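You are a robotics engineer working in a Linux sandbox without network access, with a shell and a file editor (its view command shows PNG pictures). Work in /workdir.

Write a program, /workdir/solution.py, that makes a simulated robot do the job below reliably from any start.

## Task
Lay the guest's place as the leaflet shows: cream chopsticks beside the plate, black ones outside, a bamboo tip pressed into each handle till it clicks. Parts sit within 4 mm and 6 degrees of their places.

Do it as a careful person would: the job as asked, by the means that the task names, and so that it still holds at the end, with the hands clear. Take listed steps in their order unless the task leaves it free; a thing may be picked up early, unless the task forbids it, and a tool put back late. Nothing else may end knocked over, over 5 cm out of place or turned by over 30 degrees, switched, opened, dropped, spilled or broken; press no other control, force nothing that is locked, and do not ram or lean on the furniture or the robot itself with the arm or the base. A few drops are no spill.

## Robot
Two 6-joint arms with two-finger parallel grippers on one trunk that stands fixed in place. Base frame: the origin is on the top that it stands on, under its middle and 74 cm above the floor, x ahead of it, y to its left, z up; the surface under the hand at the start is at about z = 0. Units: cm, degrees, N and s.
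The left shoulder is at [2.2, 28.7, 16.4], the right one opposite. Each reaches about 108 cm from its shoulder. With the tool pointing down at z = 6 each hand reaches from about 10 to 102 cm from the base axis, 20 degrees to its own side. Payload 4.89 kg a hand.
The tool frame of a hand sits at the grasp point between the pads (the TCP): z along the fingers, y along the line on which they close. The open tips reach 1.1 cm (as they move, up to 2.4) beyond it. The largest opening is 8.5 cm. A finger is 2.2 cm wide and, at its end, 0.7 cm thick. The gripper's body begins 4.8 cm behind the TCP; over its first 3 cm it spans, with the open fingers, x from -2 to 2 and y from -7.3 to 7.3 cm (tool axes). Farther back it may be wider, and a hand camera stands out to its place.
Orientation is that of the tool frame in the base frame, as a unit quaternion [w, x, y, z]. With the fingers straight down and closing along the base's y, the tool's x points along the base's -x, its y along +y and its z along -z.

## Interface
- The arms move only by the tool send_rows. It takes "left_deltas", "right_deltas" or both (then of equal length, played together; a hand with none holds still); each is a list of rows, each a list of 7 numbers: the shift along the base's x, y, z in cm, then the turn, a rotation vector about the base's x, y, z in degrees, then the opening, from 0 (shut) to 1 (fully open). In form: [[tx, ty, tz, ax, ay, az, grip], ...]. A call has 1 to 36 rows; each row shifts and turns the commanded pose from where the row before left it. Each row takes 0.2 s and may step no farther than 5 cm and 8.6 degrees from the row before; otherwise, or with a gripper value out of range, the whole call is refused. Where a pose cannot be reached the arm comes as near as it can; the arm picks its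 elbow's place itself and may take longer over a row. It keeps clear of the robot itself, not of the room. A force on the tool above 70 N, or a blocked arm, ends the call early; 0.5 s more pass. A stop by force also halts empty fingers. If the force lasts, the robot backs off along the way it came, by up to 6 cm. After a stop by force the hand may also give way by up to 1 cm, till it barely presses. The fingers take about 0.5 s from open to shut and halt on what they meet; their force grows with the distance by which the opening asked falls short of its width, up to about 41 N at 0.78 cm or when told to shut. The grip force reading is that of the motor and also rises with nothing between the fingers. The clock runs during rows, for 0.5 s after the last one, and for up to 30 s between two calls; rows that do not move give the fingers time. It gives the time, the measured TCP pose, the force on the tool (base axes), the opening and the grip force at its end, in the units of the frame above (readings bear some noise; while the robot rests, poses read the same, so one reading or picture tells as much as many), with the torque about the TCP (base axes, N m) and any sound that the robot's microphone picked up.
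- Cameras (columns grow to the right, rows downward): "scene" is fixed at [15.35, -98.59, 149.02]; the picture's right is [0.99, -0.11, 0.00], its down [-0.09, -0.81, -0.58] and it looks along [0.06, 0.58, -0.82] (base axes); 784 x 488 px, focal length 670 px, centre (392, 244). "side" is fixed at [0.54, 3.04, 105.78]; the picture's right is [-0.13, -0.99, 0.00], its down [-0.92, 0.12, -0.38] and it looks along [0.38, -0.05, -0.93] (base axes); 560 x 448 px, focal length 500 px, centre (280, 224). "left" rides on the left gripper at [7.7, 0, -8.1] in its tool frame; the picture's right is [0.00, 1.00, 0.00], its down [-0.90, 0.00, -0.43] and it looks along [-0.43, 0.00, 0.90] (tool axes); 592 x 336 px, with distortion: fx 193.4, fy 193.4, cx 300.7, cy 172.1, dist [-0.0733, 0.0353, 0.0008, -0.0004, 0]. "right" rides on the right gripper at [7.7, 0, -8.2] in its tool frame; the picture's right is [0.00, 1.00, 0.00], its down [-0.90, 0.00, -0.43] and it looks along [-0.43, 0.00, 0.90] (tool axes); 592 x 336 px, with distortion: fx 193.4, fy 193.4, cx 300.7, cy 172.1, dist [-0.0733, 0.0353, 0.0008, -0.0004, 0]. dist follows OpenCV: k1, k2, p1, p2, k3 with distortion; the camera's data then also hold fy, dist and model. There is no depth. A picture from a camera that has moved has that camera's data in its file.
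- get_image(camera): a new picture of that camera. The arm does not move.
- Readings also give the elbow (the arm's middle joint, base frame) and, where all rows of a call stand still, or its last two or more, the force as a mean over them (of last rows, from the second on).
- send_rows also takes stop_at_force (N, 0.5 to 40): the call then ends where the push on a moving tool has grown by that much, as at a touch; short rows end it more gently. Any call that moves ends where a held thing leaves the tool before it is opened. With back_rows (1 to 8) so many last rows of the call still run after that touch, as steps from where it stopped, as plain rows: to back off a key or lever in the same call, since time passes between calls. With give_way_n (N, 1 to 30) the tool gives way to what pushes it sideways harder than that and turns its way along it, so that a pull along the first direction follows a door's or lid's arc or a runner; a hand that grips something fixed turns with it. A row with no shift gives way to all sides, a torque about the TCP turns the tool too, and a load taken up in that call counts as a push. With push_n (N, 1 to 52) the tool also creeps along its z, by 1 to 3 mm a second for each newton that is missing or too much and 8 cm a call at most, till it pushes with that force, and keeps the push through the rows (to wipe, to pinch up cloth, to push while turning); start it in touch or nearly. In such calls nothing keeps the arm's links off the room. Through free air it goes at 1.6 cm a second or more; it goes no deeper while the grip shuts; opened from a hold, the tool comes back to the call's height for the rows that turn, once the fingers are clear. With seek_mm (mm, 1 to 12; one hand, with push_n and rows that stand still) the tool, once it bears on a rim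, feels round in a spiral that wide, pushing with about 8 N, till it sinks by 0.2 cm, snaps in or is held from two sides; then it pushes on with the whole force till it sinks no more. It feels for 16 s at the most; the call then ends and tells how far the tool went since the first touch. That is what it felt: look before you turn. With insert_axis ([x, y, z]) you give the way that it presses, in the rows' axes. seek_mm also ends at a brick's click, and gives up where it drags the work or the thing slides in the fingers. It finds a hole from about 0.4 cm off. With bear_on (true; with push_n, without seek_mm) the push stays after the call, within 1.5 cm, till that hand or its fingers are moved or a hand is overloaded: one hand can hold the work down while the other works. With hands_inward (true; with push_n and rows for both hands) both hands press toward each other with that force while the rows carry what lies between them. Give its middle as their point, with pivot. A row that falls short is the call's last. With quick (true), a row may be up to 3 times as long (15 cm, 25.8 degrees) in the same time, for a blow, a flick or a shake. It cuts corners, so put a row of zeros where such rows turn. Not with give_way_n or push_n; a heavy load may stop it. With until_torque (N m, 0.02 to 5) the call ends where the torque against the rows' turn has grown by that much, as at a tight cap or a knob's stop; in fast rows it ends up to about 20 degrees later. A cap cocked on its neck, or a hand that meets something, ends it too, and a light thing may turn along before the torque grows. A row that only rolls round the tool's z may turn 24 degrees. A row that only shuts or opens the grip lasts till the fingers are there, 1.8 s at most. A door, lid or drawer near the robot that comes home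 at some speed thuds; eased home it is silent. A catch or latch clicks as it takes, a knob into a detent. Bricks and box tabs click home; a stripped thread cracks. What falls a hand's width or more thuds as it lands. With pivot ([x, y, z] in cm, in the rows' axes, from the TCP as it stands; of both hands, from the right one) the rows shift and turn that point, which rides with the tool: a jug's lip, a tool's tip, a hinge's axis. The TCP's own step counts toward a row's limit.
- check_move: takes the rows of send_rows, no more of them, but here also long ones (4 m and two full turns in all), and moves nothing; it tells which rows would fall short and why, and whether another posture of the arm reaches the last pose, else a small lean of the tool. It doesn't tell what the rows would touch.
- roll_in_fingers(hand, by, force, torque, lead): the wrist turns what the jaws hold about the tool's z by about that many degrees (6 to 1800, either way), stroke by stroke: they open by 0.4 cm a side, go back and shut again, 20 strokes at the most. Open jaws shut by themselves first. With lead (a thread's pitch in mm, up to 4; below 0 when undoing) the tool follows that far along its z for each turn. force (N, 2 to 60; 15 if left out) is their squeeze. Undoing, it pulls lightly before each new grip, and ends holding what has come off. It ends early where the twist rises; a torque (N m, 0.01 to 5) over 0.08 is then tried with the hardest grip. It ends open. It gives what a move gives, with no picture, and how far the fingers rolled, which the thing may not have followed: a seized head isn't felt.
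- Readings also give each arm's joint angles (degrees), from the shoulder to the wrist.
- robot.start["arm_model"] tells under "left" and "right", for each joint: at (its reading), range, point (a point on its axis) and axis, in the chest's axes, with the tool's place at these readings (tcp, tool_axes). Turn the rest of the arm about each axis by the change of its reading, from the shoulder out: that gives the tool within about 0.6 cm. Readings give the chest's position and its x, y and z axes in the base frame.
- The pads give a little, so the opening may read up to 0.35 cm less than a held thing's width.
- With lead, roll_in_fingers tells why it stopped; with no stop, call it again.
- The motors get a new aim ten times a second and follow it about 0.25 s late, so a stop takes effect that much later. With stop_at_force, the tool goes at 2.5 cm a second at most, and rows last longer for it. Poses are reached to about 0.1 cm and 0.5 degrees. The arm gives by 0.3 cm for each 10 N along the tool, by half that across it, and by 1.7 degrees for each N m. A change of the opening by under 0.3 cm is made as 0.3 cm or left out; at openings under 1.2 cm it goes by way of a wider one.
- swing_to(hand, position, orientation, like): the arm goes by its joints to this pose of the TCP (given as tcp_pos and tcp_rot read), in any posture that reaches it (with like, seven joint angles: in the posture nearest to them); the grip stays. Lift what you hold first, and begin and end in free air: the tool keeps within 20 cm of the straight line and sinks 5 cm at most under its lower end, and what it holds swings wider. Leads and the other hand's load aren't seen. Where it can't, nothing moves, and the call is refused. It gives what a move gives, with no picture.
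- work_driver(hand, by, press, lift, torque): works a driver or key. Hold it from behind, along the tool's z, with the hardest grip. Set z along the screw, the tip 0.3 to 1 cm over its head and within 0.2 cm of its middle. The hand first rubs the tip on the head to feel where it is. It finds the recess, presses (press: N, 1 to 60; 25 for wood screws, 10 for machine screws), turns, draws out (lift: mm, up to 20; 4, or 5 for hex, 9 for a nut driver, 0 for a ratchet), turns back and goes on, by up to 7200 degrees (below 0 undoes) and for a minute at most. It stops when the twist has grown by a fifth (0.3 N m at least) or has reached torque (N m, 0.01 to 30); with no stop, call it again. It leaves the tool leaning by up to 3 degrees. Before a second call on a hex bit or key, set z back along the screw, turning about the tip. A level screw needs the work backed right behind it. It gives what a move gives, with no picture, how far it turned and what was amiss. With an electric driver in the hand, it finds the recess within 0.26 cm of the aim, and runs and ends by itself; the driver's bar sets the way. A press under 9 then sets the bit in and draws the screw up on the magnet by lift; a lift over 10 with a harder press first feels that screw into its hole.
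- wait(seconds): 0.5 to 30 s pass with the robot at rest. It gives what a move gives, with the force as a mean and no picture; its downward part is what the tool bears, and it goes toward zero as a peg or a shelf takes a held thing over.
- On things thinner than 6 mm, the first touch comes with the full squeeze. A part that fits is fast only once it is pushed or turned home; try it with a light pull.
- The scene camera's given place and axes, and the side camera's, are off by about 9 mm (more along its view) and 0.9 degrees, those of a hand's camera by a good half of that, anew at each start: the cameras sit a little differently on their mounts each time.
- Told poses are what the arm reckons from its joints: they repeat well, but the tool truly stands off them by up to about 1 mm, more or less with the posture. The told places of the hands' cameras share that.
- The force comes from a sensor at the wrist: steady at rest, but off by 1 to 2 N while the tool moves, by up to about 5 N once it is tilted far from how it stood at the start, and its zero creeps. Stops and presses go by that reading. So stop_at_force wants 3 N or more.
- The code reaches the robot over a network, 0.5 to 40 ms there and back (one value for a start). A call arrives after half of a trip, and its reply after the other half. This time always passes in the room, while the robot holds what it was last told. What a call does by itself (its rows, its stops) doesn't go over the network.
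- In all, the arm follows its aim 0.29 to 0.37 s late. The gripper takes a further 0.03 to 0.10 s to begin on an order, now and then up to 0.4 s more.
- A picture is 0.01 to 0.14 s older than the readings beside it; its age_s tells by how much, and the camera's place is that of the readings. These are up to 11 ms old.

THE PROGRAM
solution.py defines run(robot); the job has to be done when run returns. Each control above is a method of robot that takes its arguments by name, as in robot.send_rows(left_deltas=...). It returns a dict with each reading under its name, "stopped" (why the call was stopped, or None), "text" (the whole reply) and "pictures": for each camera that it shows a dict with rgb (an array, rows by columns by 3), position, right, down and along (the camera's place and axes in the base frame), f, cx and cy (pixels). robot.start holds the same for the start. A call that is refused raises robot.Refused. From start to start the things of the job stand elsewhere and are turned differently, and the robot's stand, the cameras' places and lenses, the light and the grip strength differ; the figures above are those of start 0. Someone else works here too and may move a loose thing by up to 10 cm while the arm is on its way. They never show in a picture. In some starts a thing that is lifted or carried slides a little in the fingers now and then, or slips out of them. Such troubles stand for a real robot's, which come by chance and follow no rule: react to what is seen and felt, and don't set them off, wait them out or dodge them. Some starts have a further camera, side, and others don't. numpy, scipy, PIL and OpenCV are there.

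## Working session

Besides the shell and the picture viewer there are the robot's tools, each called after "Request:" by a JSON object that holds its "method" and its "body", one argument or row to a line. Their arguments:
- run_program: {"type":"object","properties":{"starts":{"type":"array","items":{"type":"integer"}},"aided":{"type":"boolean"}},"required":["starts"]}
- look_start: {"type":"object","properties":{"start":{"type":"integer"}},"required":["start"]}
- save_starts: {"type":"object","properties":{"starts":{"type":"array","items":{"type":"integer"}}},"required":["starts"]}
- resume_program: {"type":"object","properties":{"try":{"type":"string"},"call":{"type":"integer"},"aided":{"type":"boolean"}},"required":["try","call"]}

Start 0 reads:
t: 0.0
left_tcp_pos: [54.28, 14.41, 26.26]
left_tcp_rot: [0.0, -0.001, 1.0, 0.0]
left_ft_force: [0.0, 0.0, 0.0]
left_torque: [0.0, 0.0, 0.0]
left_width: 8.51
left_gripper_force: 0.1
left_joint angles: [15.8, 7.6, 0.0, 94.3, 101.9, 90.0, 15.9]
left_elbow: [11.21, 39.79, 58.5]
right_tcp_pos: [63.16, -29.84, 30.91]
right_tcp_rot: [0.0, 0.0, 1.0, 0.0]
right_ft_force: [0.0, 0.0, 0.0]
right_torque: [0.0, 0.0, 0.0]
right_width: 8.51
right_gripper_force: 0.2
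right_joint angles: [-1.3, 10.5, 0.0, 83.9, 94.5, 90.0, -1.3]
right_elbow: [13.82, -41.49, 58.21]
chest position: [0.01, 0.0, 16.4]
chest axes: [[1.0, 0.0004, 0.0], [-0.0004, 1.0, 0.0], [0.0, 0.0, 1.0]]
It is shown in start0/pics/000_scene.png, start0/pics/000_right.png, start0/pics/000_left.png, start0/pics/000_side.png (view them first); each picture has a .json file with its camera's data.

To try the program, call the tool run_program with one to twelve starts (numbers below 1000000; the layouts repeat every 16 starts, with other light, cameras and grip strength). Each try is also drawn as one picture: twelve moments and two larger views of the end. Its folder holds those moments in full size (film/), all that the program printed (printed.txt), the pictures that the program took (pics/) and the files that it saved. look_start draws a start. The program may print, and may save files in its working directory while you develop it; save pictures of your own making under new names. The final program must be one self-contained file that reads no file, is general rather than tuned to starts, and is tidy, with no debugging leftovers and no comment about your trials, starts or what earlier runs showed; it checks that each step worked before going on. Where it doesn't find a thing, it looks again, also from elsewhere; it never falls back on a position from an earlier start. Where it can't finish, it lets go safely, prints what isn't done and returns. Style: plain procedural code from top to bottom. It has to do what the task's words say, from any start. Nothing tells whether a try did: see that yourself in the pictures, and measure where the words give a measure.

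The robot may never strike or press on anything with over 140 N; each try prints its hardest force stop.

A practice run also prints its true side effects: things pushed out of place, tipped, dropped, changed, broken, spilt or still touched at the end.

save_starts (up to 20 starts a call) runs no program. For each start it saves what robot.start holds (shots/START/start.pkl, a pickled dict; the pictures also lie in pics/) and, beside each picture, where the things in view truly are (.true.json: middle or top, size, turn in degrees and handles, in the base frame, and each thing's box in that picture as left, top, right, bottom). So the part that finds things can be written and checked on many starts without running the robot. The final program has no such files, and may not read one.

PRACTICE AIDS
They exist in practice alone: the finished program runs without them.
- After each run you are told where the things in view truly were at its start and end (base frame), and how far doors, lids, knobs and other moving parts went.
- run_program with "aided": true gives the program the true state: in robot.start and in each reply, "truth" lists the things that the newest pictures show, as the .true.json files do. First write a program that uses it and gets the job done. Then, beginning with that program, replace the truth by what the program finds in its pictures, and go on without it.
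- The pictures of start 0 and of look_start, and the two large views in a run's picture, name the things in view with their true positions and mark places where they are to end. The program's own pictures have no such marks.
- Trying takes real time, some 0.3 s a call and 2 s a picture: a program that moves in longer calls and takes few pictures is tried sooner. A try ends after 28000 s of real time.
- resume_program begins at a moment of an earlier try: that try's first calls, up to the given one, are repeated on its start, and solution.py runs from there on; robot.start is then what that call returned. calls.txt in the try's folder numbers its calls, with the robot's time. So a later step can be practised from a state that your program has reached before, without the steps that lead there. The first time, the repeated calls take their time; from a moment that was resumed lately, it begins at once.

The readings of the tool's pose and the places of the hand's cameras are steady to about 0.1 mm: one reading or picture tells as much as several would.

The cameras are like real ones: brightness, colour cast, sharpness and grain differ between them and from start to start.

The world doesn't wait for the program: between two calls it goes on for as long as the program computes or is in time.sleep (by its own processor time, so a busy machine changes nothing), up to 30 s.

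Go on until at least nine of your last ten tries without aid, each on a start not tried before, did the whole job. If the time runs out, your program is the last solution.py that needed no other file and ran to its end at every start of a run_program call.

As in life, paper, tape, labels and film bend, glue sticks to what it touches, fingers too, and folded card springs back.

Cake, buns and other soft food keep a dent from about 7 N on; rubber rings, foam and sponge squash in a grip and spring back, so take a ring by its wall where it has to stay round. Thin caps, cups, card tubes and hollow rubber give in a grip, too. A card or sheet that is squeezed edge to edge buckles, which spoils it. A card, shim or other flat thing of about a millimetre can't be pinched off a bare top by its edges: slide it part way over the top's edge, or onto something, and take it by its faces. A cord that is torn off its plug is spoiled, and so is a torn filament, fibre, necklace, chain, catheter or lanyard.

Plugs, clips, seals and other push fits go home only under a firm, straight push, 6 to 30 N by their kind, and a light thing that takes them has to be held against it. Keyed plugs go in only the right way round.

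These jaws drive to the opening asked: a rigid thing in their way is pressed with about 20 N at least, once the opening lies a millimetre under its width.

```bash
cd /workdir; ls -laR . | head -50; for f in start0/pics/*.json; do echo $f; cat $f; echo; done; nproc; free -g; python3 -V; pip list 2>/dev/null
```

```text
.:
total 16
drwxr-xr-x  4 agent agent 4096 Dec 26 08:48 .
drwxr-xr-x 22 root  root  4096 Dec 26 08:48 ..
drwxr-xr-x  2 agent agent 4096 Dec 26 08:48 pics
drwxr-xr-x  3 agent agent 4096 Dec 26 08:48 start0

./pics:
total 8
drwxr-xr-x 2 agent agent 4096 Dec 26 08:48 .
drwxr-xr-x 4 agent agent 4096 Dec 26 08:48 ..

./start0:
total 12
drwxr-xr-x 3 agent agent 4096 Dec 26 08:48 .
drwxr-xr-x 4 agent agent 4096 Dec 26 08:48 ..
drwxr-xr-x 2 agent agent 4096 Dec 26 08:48 pics

./start0/pics:
total 1468
drwxr-xr-x 2 agent agent   4096 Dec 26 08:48 .
drwxr-xr-x 3 agent agent   4096 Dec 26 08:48 ..
-rw-r--r-- 1 agent agent    271 Jan  1  1970 000_left.json
-rw-r--r-- 1 agent agent 257186 Jan  1  1970 000_left.png
-rw-r--r-- 1 agent agent    268 Jan  1  1970 000_right.json
-rw-r--r-- 1 agent agent 209141 Jan  1  1970 000_right.png
-rw-r--r-- 1 agent agent    197 Jan  1  1970 000_scene.json
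-rw-r--r-- 1 agent agent 576149 Jan  1  1970 000_scene.png
-rw-r--r-- 1 agent agent    195 Jan  1  1970 000_side.json
-rw-r--r-- 1 agent agent 428554 Jan  1  1970 000_side.png
start0/pics/000_left.json
{"position": [46.64, 14.39, 34.36], "right": [-0.0021, 1.0, 0.0004], "down": [0.9023, 0.0017, 0.4311], "along": [0.4311, 0.0014, -0.9023], "f": 193.4, "cx": 300.7, "cy": 172.1, "fy": 193.4, "dist": [-0.0733, 0.0353, 0.0008, -0.0004, 0], "model": "radial", "age_s": 0.021}
start0/pics/000_right.json
{"position": [55.55, -29.74, 38.97], "right": [-0.002, 1.0, -0.0], "down": [0.9027, 0.0018, 0.4304], "along": [0.4304, 0.0009, -0.9027], "f": 193.4, "cx": 300.7, "cy": 172.1, "fy": 193.4, "dist": [-0.0733, 0.0353, 0.0008, -0.0004, 0], "model": "radial", "age_s": 0.04}
start0/pics/000_scene.json
{"position": [15.35, -98.59, 149.02], "right": [0.9942, -0.1078, 0.0], "down": [-0.0879, -0.8107, -0.5788], "along": [0.0624, 0.5754, -0.8155], "f": 670.4, "cx": 392.0, "cy": 244.0, "age_s": 0.022}
start0/pics/000_side.json
{"position": [0.54, 3.04, 105.78], "right": [-0.1296, -0.9916, 0.0], "down": [-0.9173, 0.1199, -0.3798], "along": [0.3766, -0.0492, -0.9251], "f": 499.5, "cx": 280.0, "cy": 224.0, "age_s": 0.037}
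2
               total        used        free      shared  buff/cache   available
Mem:               3           0           3           0           0           3
Swap:              0           0           0
Python 3.13.15
```

View /workdir/start0/pics/000_scene.png

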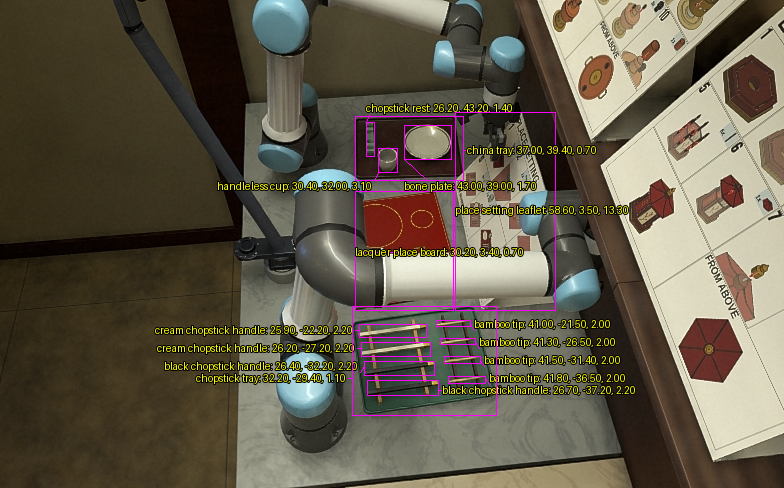

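View /workdir/start0/pics/000_right.png

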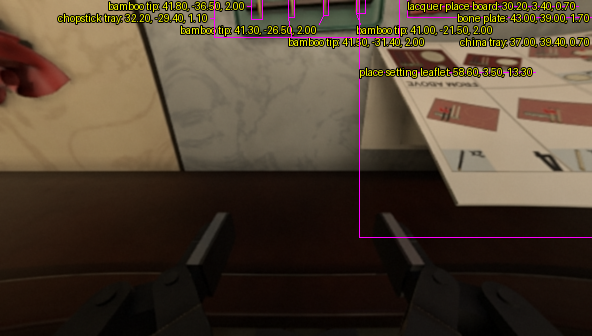

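View /workdir/start0/pics/000_left.png

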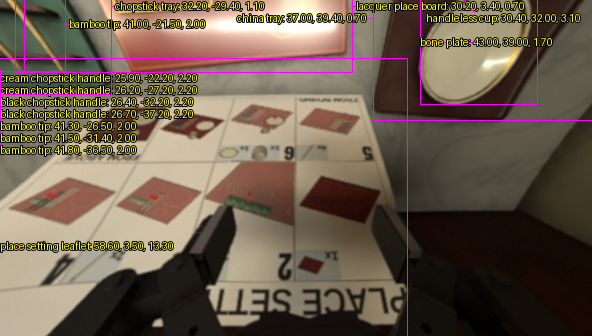

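View /workdir/start0/pics/000_side.png

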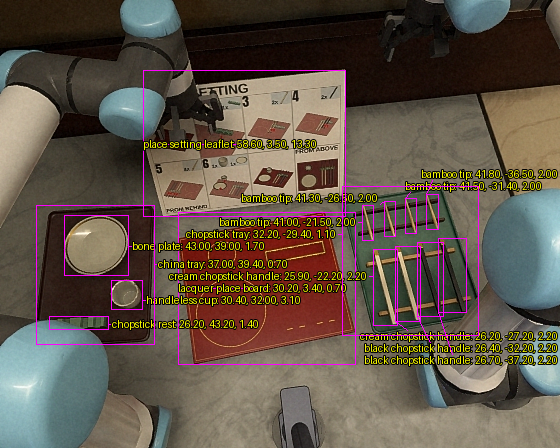

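Request:
{"method": "save_starts", "body": {
  "starts": [0,1,2,3,4,5,6,7,8,9,10,11,12,13,14,15]
}}

```text
shots/0: start.pkl, pics/000_scene.true.json, pics/000_right.true.json, pics/000_left.true.json, pics/000_side.true.json
shots/1: start.pkl, pics/000_scene.true.json, pics/000_right.true.json, pics/000_left.true.json, pics/000_side.true.json
shots/2: start.pkl, pics/000_scene.true.json, pics/000_right.true.json, pics/000_left.true.json, pics/000_side.true.json
shots/3: start.pkl, pics/000_scene.true.json, pics/000_right.true.json, pics/000_left.true.json, pics/000_side.true.json
shots/4: start.pkl, pics/000_scene.true.json, pics/000_right.true.json, pics/000_left.true.json, pics/000_side.true.json
shots/5: start.pkl, pics/000_scene.true.json, pics/000_right.true.json, pics/000_left.true.json, pics/000_side.true.json
shots/6: start.pkl, pics/000_scene.true.json, pics/000_right.true.json, pics/000_left.true.json, pics/000_side.true.json
shots/7: start.pkl, pics/000_scene.true.json, pics/000_right.true.json, pics/000_left.true.json, pics/000_side.true.json
shots/8: start.pkl, pics/000_scene.true.json, pics/000_right.true.json, pics/000_left.true.json, pics/000_side.true.json
shots/9: start.pkl, pics/000_scene.true.json, pics/000_right.true.json, pics/000_left.true.json, pics/000_side.true.json
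shots/10: start.pkl, pics/000_scene.true.json, pics/000_right.true.json, pics/000_left.true.json, pics/000_side.true.json
shots/11: start.pkl, pics/000_scene.true.json, pics/000_right.true.json, pics/000_left.true.json, pics/000_side.true.json
shots/12: start.pkl, pics/000_scene.true.json, pics/000_right.true.json, pics/000_left.true.json, pics/000_side.true.json
shots/13: start.pkl, pics/000_scene.true.json, pics/000_right.true.json, pics/000_left.true.json, pics/000_side.true.json
shots/14: start.pkl, pics/000_scene.true.json, pics/000_right.true.json, pics/000_left.true.json, pics/000_side.true.json
shots/15: start.pkl, pics/000_scene.true.json, pics/000_right.true.json, pics/000_left.true.json, pics/000_side.true.json
```

```bash
cd /workdir; ls shots/0 shots/0/pics; for f in shots/0/pics/*.true.json; do echo $f; cat $f; echo; done; python3 -c "
import pickle
d=pickle.load(open('shots/0/start.pkl','rb'))
for k,v in d.items():
    if k=='pictures':
        for c,p in v.items(): print(c,{a:(b.shape if a=='rgb' else b) for a,b in p.items()})
    else: print(k,':',v)
"; python3 -c "import cv2,scipy,numpy,PIL;print(cv2.__version__,scipy.__version__,numpy.__version__,PIL.__version__)"; python3 -c "import matplotlib"
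```

```text
shots/0:
pics
start.pkl

shots/0/pics:
000_left.json
000_left.png
000_left.true.json
000_right.json
000_right.png
000_right.true.json
000_scene.json
000_scene.png
000_scene.true.json
000_side.json
000_side.png
000_side.true.json
shots/0/pics/000_left.true.json
{"time_s": 0.0, "things": [{"name": "lacquer place board", "centre": [30.2, 3.4, 0.7], "size": [34.0, 28.0, 1.4], "yaw": -86.0, "tilt": 0, "foot_top_z": [0.0, 1.4], "box": [15, -141, 352, 72]}, {"name": "chopstick rest", "centre": [26.2, 43.2, 1.4], "size": [12.4, 2.2, 1.8], "yaw": -93.0, "tilt": 0, "foot_top_z": [0.5, 2.3]}, {"name": "bone plate", "centre": [43.0, 39.0, 1.7], "size": [14.0, 14.0, 2.4], "yaw": -93.0, "tilt": 0, "foot_top_z": [0.5, 2.9], "box": [420, -21, 537, 104]}, {"name": "handleless cup", "centre": [30.4, 32.0, 3.1], "size": [5.6, 5.5, 5.2], "yaw": -93.0, "tilt": 0, "foot_top_z": [0.5, 5.7], "box": [426, -121, 523, -44]}, {"name": "cream chopstick handle", "centre": [25.9, -22.2, 2.2], "size": [0.9, 0.9, 16.5], "yaw": -87.0, "tilt": 90, "foot_top_z": [1.7, 2.6], "box": [-201, -227, -30, -62]}, {"name": "cream chopstick handle", "centre": [26.2, -27.2, 2.2], "size": [0.9, 0.9, 16.5], "yaw": -87.0, "tilt": 90, "foot_top_z": [1.7, 2.6], "box": [-374, -299, -114, -82]}, {"name": "black chopstick handle", "centre": [26.4, -32.2, 2.2], "size": [0.9, 0.9, 16.5], "yaw": -87.0, "tilt": 90, "foot_top_z": [1.7, 2.6], "box": [-616, -399, -221, -111]}, {"name": "black chopstick handle", "centre": [26.7, -37.2, 2.2], "size": [0.9, 0.9, 16.5], "yaw": -87.0, "tilt": 90, "foot_top_z": [1.7, 2.6], "box": [-941, -528, -364, -150]}, {"name": "bamboo tip", "centre": [41.0, -21.5, 2.0], "size": [0.7, 0.7, 8.7], "yaw": -87.0, "tilt": 90, "foot_top_z": [1.6, 2.4], "box": [-10, -25, 65, 71]}, {"name": "bamboo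 tip", "centre": [41.3, -26.5, 2.0], "size": [0.7, 0.7, 8.7], "yaw": -87.0, "tilt": 90, "foot_top_z": [1.6, 2.4], "box": [-84, -39, 24, 71]}, {"name": "bamboo tip", "centre": [41.5, -31.4, 2.0], "size": [0.7, 0.7, 8.7], "yaw": -87.0, "tilt": 90, "foot_top_z": [1.6, 2.4], "box": [-172, -59, -24, 67]}, {"name": "bamboo tip", "centre": [41.8, -36.5, 2.0], "size": [0.7, 0.7, 8.7], "yaw": -87.0, "tilt": 90, "foot_top_z": [1.6, 2.4], "box": [-299, -88, -84, 63]}, {"name": "place setting leaflet", "centre": [58.6, 3.5, 13.3], "size": [42.0, 19.3, 26.5], "yaw": -90.0, "tilt": 0, "foot_top_z": [0.0, 26.5], "box": [-374, 58, 407, 435]}, {"name": "china tray", "centre": [37.0, 39.4, 0.7], "size": [24.0, 31.0, 1.3], "yaw": -93.0, "tilt": 0, "foot_top_z": [0.0, 1.3], "box": [373, -213, 770, 120]}, {"name": "chopstick tray", "centre": [32.2, -29.4, 1.1], "size": [24.0, 31.0, 2.3], "yaw": -87.0, "tilt": 0, "foot_top_z": [0.0, 2.3], "box": [-941, -528, 111, 94]}]}
shots/0/pics/000_right.true.json
{"time_s": 0.0, "things": [{"name": "lacquer place board", "centre": [30.2, 3.4, 0.7], "size": [34.0, 28.0, 1.4], "yaw": -86.0, "tilt": 0, "foot_top_z": [0.0, 1.4], "box": [407, -311, 1002, 17]}, {"name": "chopstick rest", "centre": [26.2, 43.2, 1.4], "size": [12.4, 2.2, 1.8], "yaw": -93.0, "tilt": 0, "foot_top_z": [0.5, 2.3]}, {"name": "bone plate", "centre": [43.0, 39.0, 1.7], "size": [14.0, 14.0, 2.4], "yaw": -93.0, "tilt": 0, "foot_top_z": [0.5, 2.9], "box": [952, -353, 1414, -29]}, {"name": "handleless cup", "centre": [30.4, 32.0, 3.1], "size": [5.6, 5.5, 5.2], "yaw": -93.0, "tilt": 0, "foot_top_z": [0.5, 5.7]}, {"name": "cream chopstick handle", "centre": [25.9, -22.2, 2.2], "size": [0.9, 0.9, 16.5], "yaw": -87.0, "tilt": 90, "foot_top_z": [1.7, 2.6]}, {"name": "cream chopstick handle", "centre":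 [26.2, -27.2, 2.2], "size": [0.9, 0.9, 16.5], "yaw": -87.0, "tilt": 90, "foot_top_z": [1.7, 2.6]}, {"name": "black chopstick handle", "centre": [26.4, -32.2, 2.2], "size": [0.9, 0.9, 16.5], "yaw": -87.0, "tilt": 90, "foot_top_z": [1.7, 2.6]}, {"name": "black chopstick handle", "centre": [26.7, -37.2, 2.2], "size": [0.9, 0.9, 16.5], "yaw": -87.0, "tilt": 90, "foot_top_z": [1.7, 2.6]}, {"name": "bamboo tip", "centre": [41.0, -21.5, 2.0], "size": [0.7, 0.7, 8.7], "yaw": -87.0, "tilt": 90, "foot_top_z": [1.6, 2.4], "box": [356, -73, 365, 13]}, {"name": "bamboo tip", "centre": [41.3, -26.5, 2.0], "size": [0.7, 0.7, 8.7], "yaw": -87.0, "tilt": 90, "foot_top_z": [1.6, 2.4], "box": [323, -69, 328, 15]}, {"name": "bamboo tip", "centre": [41.5, -31.4, 2.0], "size": [0.7, 0.7, 8.7], "yaw": -87.0, "tilt": 90, "foot_top_z": [1.6, 2.4], "box": [288, -66, 294, 17]}, {"name": "bamboo tip", "centre": [41.8, -36.5, 2.0], "size": [0.7, 0.7, 8.7], "yaw": -87.0, "tilt": 90, "foot_top_z": [1.6, 2.4], "box": [251, -63, 262, 19]}, {"name": "place setting leaflet", "centre": [58.6, 3.5, 13.3], "size": [42.0, 19.3, 26.5], "yaw": -90.0, "tilt": 0, "foot_top_z": [0.0, 26.5], "box": [359, -97, 1248, 237]}, {"name": "china tray", "centre": [37.0, 39.4, 0.7], "size": [24.0, 31.0, 1.3], "yaw": -93.0, "tilt": 0, "foot_top_z": [0.0, 1.3], "box": [695, -527, 1540, 49]}, {"name": "chopstick tray", "centre": [32.2, -29.4, 1.1], "size": [24.0, 31.0, 2.3], "yaw": -87.0, "tilt": 0, "foot_top_z": [0.0, 2.3], "box": [214, -96, 399, 37]}]}
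shots/0/pics/000_scene.true.json
{"time_s": 0.0, "things": [{"name": "lacquer place board", "centre": [30.2, 3.4, 0.7], "size": [34.0, 28.0, 1.4], "yaw": -86.0, "tilt": 0, "foot_top_z": [0.0, 1.4], "box": [355, 191, 453, 310]}, {"name": "chopstick rest", "centre": [26.2, 43.2, 1.4], "size": [12.4, 2.2, 1.8], "yaw": -93.0, "tilt": 0, "foot_top_z": [0.5, 2.3], "box": [366, 122, 374, 156]}, {"name": "bone plate", "centre": [43.0, 39.0, 1.7], "size": [14.0, 14.0, 2.4], "yaw": -93.0, "tilt": 0, "foot_top_z": [0.5, 2.9], "box": [404, 125, 451, 159]}, {"name": "handleless cup", "centre": [30.4, 32.0, 3.1], "size": [5.6, 5.5, 5.2], "yaw": -93.0, "tilt": 0, "foot_top_z": [0.5, 5.7], "box": [378, 148, 397, 172]}, {"name": "cream chopstick handle", "centre": [25.9, -22.2, 2.2], "size": [0.9, 0.9, 16.5], "yaw": -87.0, "tilt": 90, "foot_top_z": [1.7, 2.6], "box": [359, 324, 426, 337]}, {"name": "cream chopstick handle", "centre": [26.2, -27.2, 2.2], "size": [0.9, 0.9, 16.5], "yaw": -87.0, "tilt": 90, "foot_top_z": [1.7, 2.6], "box": [361, 342, 430, 356]}, {"name": "black chopstick handle", "centre": [26.4, -32.2, 2.2], "size": [0.9, 0.9, 16.5], "yaw": -87.0, "tilt": 90, "foot_top_z": [1.7, 2.6], "box": [364, 361, 434, 375]}, {"name": "black chopstick handle", "centre": [26.7, -37.2, 2.2], "size": [0.9, 0.9, 16.5], "yaw": -87.0, "tilt": 90, "foot_top_z": [1.7, 2.6], "box": [367, 380, 438, 395]}, {"name": "bamboo tip", "centre": [41.0, -21.5, 2.0], "size": [0.7, 0.7, 8.7], "yaw": -87.0, "tilt": 90, "foot_top_z": [1.6, 2.4], "box": [436, 320, 470, 326]}, {"name": "bamboo tip", "centre": [41.3, -26.5, 2.0], "size": [0.7, 0.7, 8.7], "yaw": -87.0, "tilt": 90, "foot_top_z": [1.6, 2.4], "box": [440, 338, 475, 344]}, {"name": "bamboo tip", "centre": [41.5, -31.4, 2.0], "size": [0.7, 0.7, 8.7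], "yaw": -87.0, "tilt": 90, "foot_top_z": [1.6, 2.4], "box": [444, 356, 480, 363]}, {"name": "bamboo tip", "centre": [41.8, -36.5, 2.0], "size": [0.7, 0.7, 8.7], "yaw": -87.0, "tilt": 90, "foot_top_z": [1.6, 2.4], "box": [448, 376, 485, 383]}, {"name": "place setting leaflet", "centre": [58.6, 3.5, 13.3], "size": [42.0, 19.3, 26.5], "yaw": -90.0, "tilt": 0, "foot_top_z": [0.0, 26.5], "box": [455, 112, 555, 310]}, {"name": "china tray", "centre": [37.0, 39.4, 0.7], "size": [24.0, 31.0, 1.3], "yaw": -93.0, "tilt": 0, "foot_top_z": [0.0, 1.3], "box": [355, 116, 463, 180]}, {"name": "chopstick tray", "centre": [32.2, -29.4, 1.1], "size": [24.0, 31.0, 2.3], "yaw": -87.0, "tilt": 0, "foot_top_z": [0.0, 2.3], "box": [352, 306, 496, 415]}]}
shots/0/pics/000_side.true.json
{"time_s": 0.0, "things": [{"name": "lacquer place board", "centre": [30.2, 3.4, 0.7], "size": [34.0, 28.0, 1.4], "yaw": -86.0, "tilt": 0, "foot_top_z": [0.0, 1.4], "box": [178, 212, 355, 364]}, {"name": "chopstick rest", "centre": [26.2, 43.2, 1.4], "size": [12.4, 2.2, 1.8], "yaw": -93.0, "tilt": 0, "foot_top_z": [0.5, 2.3], "box": [49, 316, 108, 329]}, {"name": "bone plate", "centre": [43.0, 39.0, 1.7], "size": [14.0, 14.0, 2.4], "yaw": -93.0, "tilt": 0, "foot_top_z": [0.5, 2.9], "box": [64, 215, 128, 275]}, {"name": "handleless cup", "centre": [30.4, 32.0, 3.1], "size": [5.6, 5.5, 5.2], "yaw": -93.0, "tilt": 0, "foot_top_z": [0.5, 5.7], "box": [111, 280, 142, 309]}, {"name": "cream chopstick handle", "centre": [25.9, -22.2, 2.2], "size": [0.9, 0.9, 16.5], "yaw": -87.0, "tilt": 90, "foot_top_z": [1.7, 2.6], "box": [373, 249, 397, 325]}, {"name": "cream chopstick handle", "centre": [26.2, -27.2, 2.2], "size": [0.9, 0.9, 16.5], "yaw": -87.0, "tilt": 90, "foot_top_z": [1.7, 2.6], "box": [395, 246, 420, 321]}, {"name":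 "black chopstick handle", "centre": [26.4, -32.2, 2.2], "size": [0.9, 0.9, 16.5], "yaw": -87.0, "tilt": 90, "foot_top_z": [1.7, 2.6], "box": [417, 242, 443, 316]}, {"name": "black chopstick handle", "centre": [26.7, -37.2, 2.2], "size": [0.9, 0.9, 16.5], "yaw": -87.0, "tilt": 90, "foot_top_z": [1.7, 2.6], "box": [438, 238, 466, 312]}, {"name": "bamboo tip", "centre": [41.0, -21.5, 2.0], "size": [0.7, 0.7, 8.7], "yaw": -87.0, "tilt": 90, "foot_top_z": [1.6, 2.4], "box": [362, 205, 373, 240]}, {"name": "bamboo tip", "centre": [41.3, -26.5, 2.0], "size": [0.7, 0.7, 8.7], "yaw": -87.0, "tilt": 90, "foot_top_z": [1.6, 2.4], "box": [384, 201, 395, 236]}, {"name": "bamboo tip", "centre": [41.5, -31.4, 2.0], "size": [0.7, 0.7, 8.7], "yaw": -87.0, "tilt": 90, "foot_top_z": [1.6, 2.4], "box": [405, 198, 416, 233]}, {"name": "bamboo tip", "centre": [41.8, -36.5, 2.0], "size": [0.7, 0.7, 8.7], "yaw": -87.0, "tilt": 90, "foot_top_z": [1.6, 2.4], "box": [426, 194, 438, 229]}, {"name": "place setting leaflet", "centre": [58.6, 3.5, 13.3], "size": [42.0, 19.3, 26.5], "yaw": -90.0, "tilt": 0, "foot_top_z": [0.0, 26.5], "box": [143, 70, 345, 216]}, {"name": "china tray", "centre": [37.0, 39.4, 0.7], "size": [24.0, 31.0, 1.3], "yaw": -93.0, "tilt": 0, "foot_top_z": [0.0, 1.3], "box": [36, 205, 154, 344]}, {"name": "chopstick tray", "centre": [32.2, -29.4, 1.1], "size": [24.0, 31.0, 2.3], "yaw": -87.0, "tilt": 0, "foot_top_z": [0.0, 2.3], "box": [342, 186, 478, 335]}]}
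stopped : None
text : t: 0.0
left_tcp_pos: [54.28, 14.41, 26.26]
left_tcp_rot: [0.0, -0.001, 1.0, 0.0]
left_ft_force: [0.0, 0.0, 0.0]
left_torque: [0.0, 0.0, 0.0]
left_width: 8.51
left_gripper_force: 0.1
left_joint angles: [15.8, 7.6, 0.0, 94.3, 101.9, 90.0, 15.9]
left_elbow: [11.21, 39.79, 58.5]
right_tcp_pos: [63.16, -29.84, 30.91]
right_tcp_rot: [0.0, 0.0, 1.0, 0.0]
right_ft_force: [0.0, 0.0, 0.0]
right_torque: [0.0, 0.0, 0.0]
right_width: 8.51
right_gripper_force: 0.2
right_joint angles: [-1.3, 10.5, 0.0, 83.9, 94.5, 90.0, -1.3]
right_elbow: [13.82, -41.49, 58.21]
chest position: [0.01, 0.0, 16.4]
chest axes: [[1.0, 0.0004, 0.0], [-0.0004, 1.0, 0.0], [0.0, 0.0, 1.0]]
t : 0.0
left_tcp_pos : [54.28, 14.41, 26.26]
left_tcp_rot : [0.0, -0.001, 1.0, 0.0]
left_ft_force : [0.0, 0.0, 0.0]
left_torque : [0.0, 0.0, 0.0]
left_width : 8.51
left_gripper_force : 0.1
left_joint angles : [15.8, 7.6, 0.0, 94.3, 101.9, 90.0, 15.9]
left_elbow : [11.21, 39.79, 58.5]
right_tcp_pos : [63.16, -29.84, 30.91]
right_tcp_rot : [0.0, 0.0, 1.0, 0.0]
right_ft_force : [0.0, 0.0, 0.0]
right_torque : [0.0, 0.0, 0.0]
right_width : 8.51
right_gripper_force : 0.2
right_joint angles : [-1.3, 10.5, 0.0, 83.9, 94.5, 90.0, -1.3]
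right_elbow : [13.82, -41.49, 58.21]
chest position : [0.01, 0.0, 16.4]
chest axes : [[1.0, 0.0004, 0.0], [-0.0004, 1.0, 0.0], [0.0, 0.0, 1.0]]
scene {'position': array([ 15.35, -98.59, 149.02]), 'right': array([ 0.9942, -0.1078,  0.    ]), 'down': array([-0.0879, -0.8107, -0.5788]), 'along': array([ 0.0624,  0.5754, -0.8155]), 'f': 670.4, 'cx': 392.0, 'cy': 244.0, 'age_s': 0.022, 'rgb': (488, 784, 3)}
right {'position': array([ 55.55, -29.74,  38.97]), 'right': array([-0.002,  1.   , -0.   ]), 'down': array([0.9027, 0.0018, 0.4304]), 'along': array([ 4.304e-01,  9.000e-04, -9.027e-01]), 'f': 193.4, 'cx': 300.7, 'cy': 172.1, 'fy': 193.4, 'dist': array([-0.0733,  0.0353,  0.0008, -0.0004,  0.    ]), 'model': 'radial', 'age_s': 0.04, 'rgb': (336, 592, 3)}
left {'position': array([46.64, 14.39, 34.36]), 'right': array([-2.1e-03,  1.0e+00,  4.0e-04]), 'down': array([0.9023, 0.0017, 0.4311]), 'along': array([ 0.4311,  0.0014, -0.9023]), 'f': 193.4, 'cx': 300.7, 'cy': 172.1, 'fy': 193.4, 'dist': array([-0.0733,  0.0353,  0.0008, -0.0004,  0.    ]), 'model': 'radial', 'age_s': 0.021, 'rgb': (336, 592, 3)}
side {'position': array([  0.54,   3.04, 105.78]), 'right': array([-0.1296, -0.9916,  0.    ]), 'down': array([-0.9173,  0.1199, -0.3798]), 'along': array([ 0.3766, -0.0492, -0.9251]), 'f': 499.5, 'cx': 280.0, 'cy': 224.0, 'age_s': 0.037, 'rgb': (448, 560, 3)}
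arm_model : {'left': {'at': [15.82, 7.57, 0.0, 94.32, 101.93, 90.01, 15.86], 'range': [[-170.0, 170.0], [-95.0, 112.0], [0.0, 0.0], [2.0, 164.0], [-66.0, 273.0], [-170.0, 170.0], [-175.0, 175.0]], 'point': [[6.0, 42.0, 0.0], [2.24, 28.72, 0.0], [2.24, 28.72, 0.0], [11.2, 39.8, 42.13], [48.1, 29.34, 34.05], [44.64, 17.12, 34.05], [54.27, 14.4, 24.06]], 'axis': [[0.0, 0.0, -1.0], [0.2727, 0.9621, 0.0], [0.0, 0.0, 0.0], [0.2727, 0.9621, 0.0], [-0.2727, -0.9621, 0.0], [0.9621, -0.2727, 0.0006], [-0.0007, 0.0, 1.0]], 'slides': [False, False, False, False, False, False, False], 'tcp': [54.28, 14.4, 9.85], 'tool_axes': [[-1.0, -0.0007, -0.0007], [-0.0007, 1.0, 0.0], [0.0007, 0.0, -1.0]]}, 'right': {'at': [-1.27, 10.54, 0.0, 83.94, 94.49, 90.0, -1.3], 'range': [[-170.0, 170.0], [-95.0, 112.0], [0.0, 0.0], [2.0, 164.0], [-66.0, 273.0], [-170.0, 170.0], [-175.0, 175.0]], 'point': [[6.0, -42.0, 0.0], [6.31, -28.2, 0.0], [6.31, -28.2, 0.0], [13.78, -41.47, 41.79], [52.86, -42.34, 38.73], [53.14, -29.64, 38.73], [63.14, -29.86, 28.73]], 'axis': [[0.0, 0.0, 1.0], [0.0221, 0.9998, 0.0], [0.0, 0.0, 0.0], [0.0221, 0.9998, 0.0], [-0.0221, -0.9998, 0.0], [-0.9998, 0.0221, -0.0002], [0.0002, -0.0001, -1.0]], 'slides': [False, False, False, False, False, False, False], 'tcp': [63.14, -29.86, 14.53], 'tool_axes': [[-1.0, -0.0005, -0.0002], [-0.0005, 1.0, -0.0001], [0.0002, -0.0001, -1.0]]}}
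4.12.0 1.16.1 2.3.5 12.3.0Traceback (most recent call last):
  File "<string>", line 1, in <module>
    import matplotlib
ModuleNotFoundError: No module named 'matplotlib'
```

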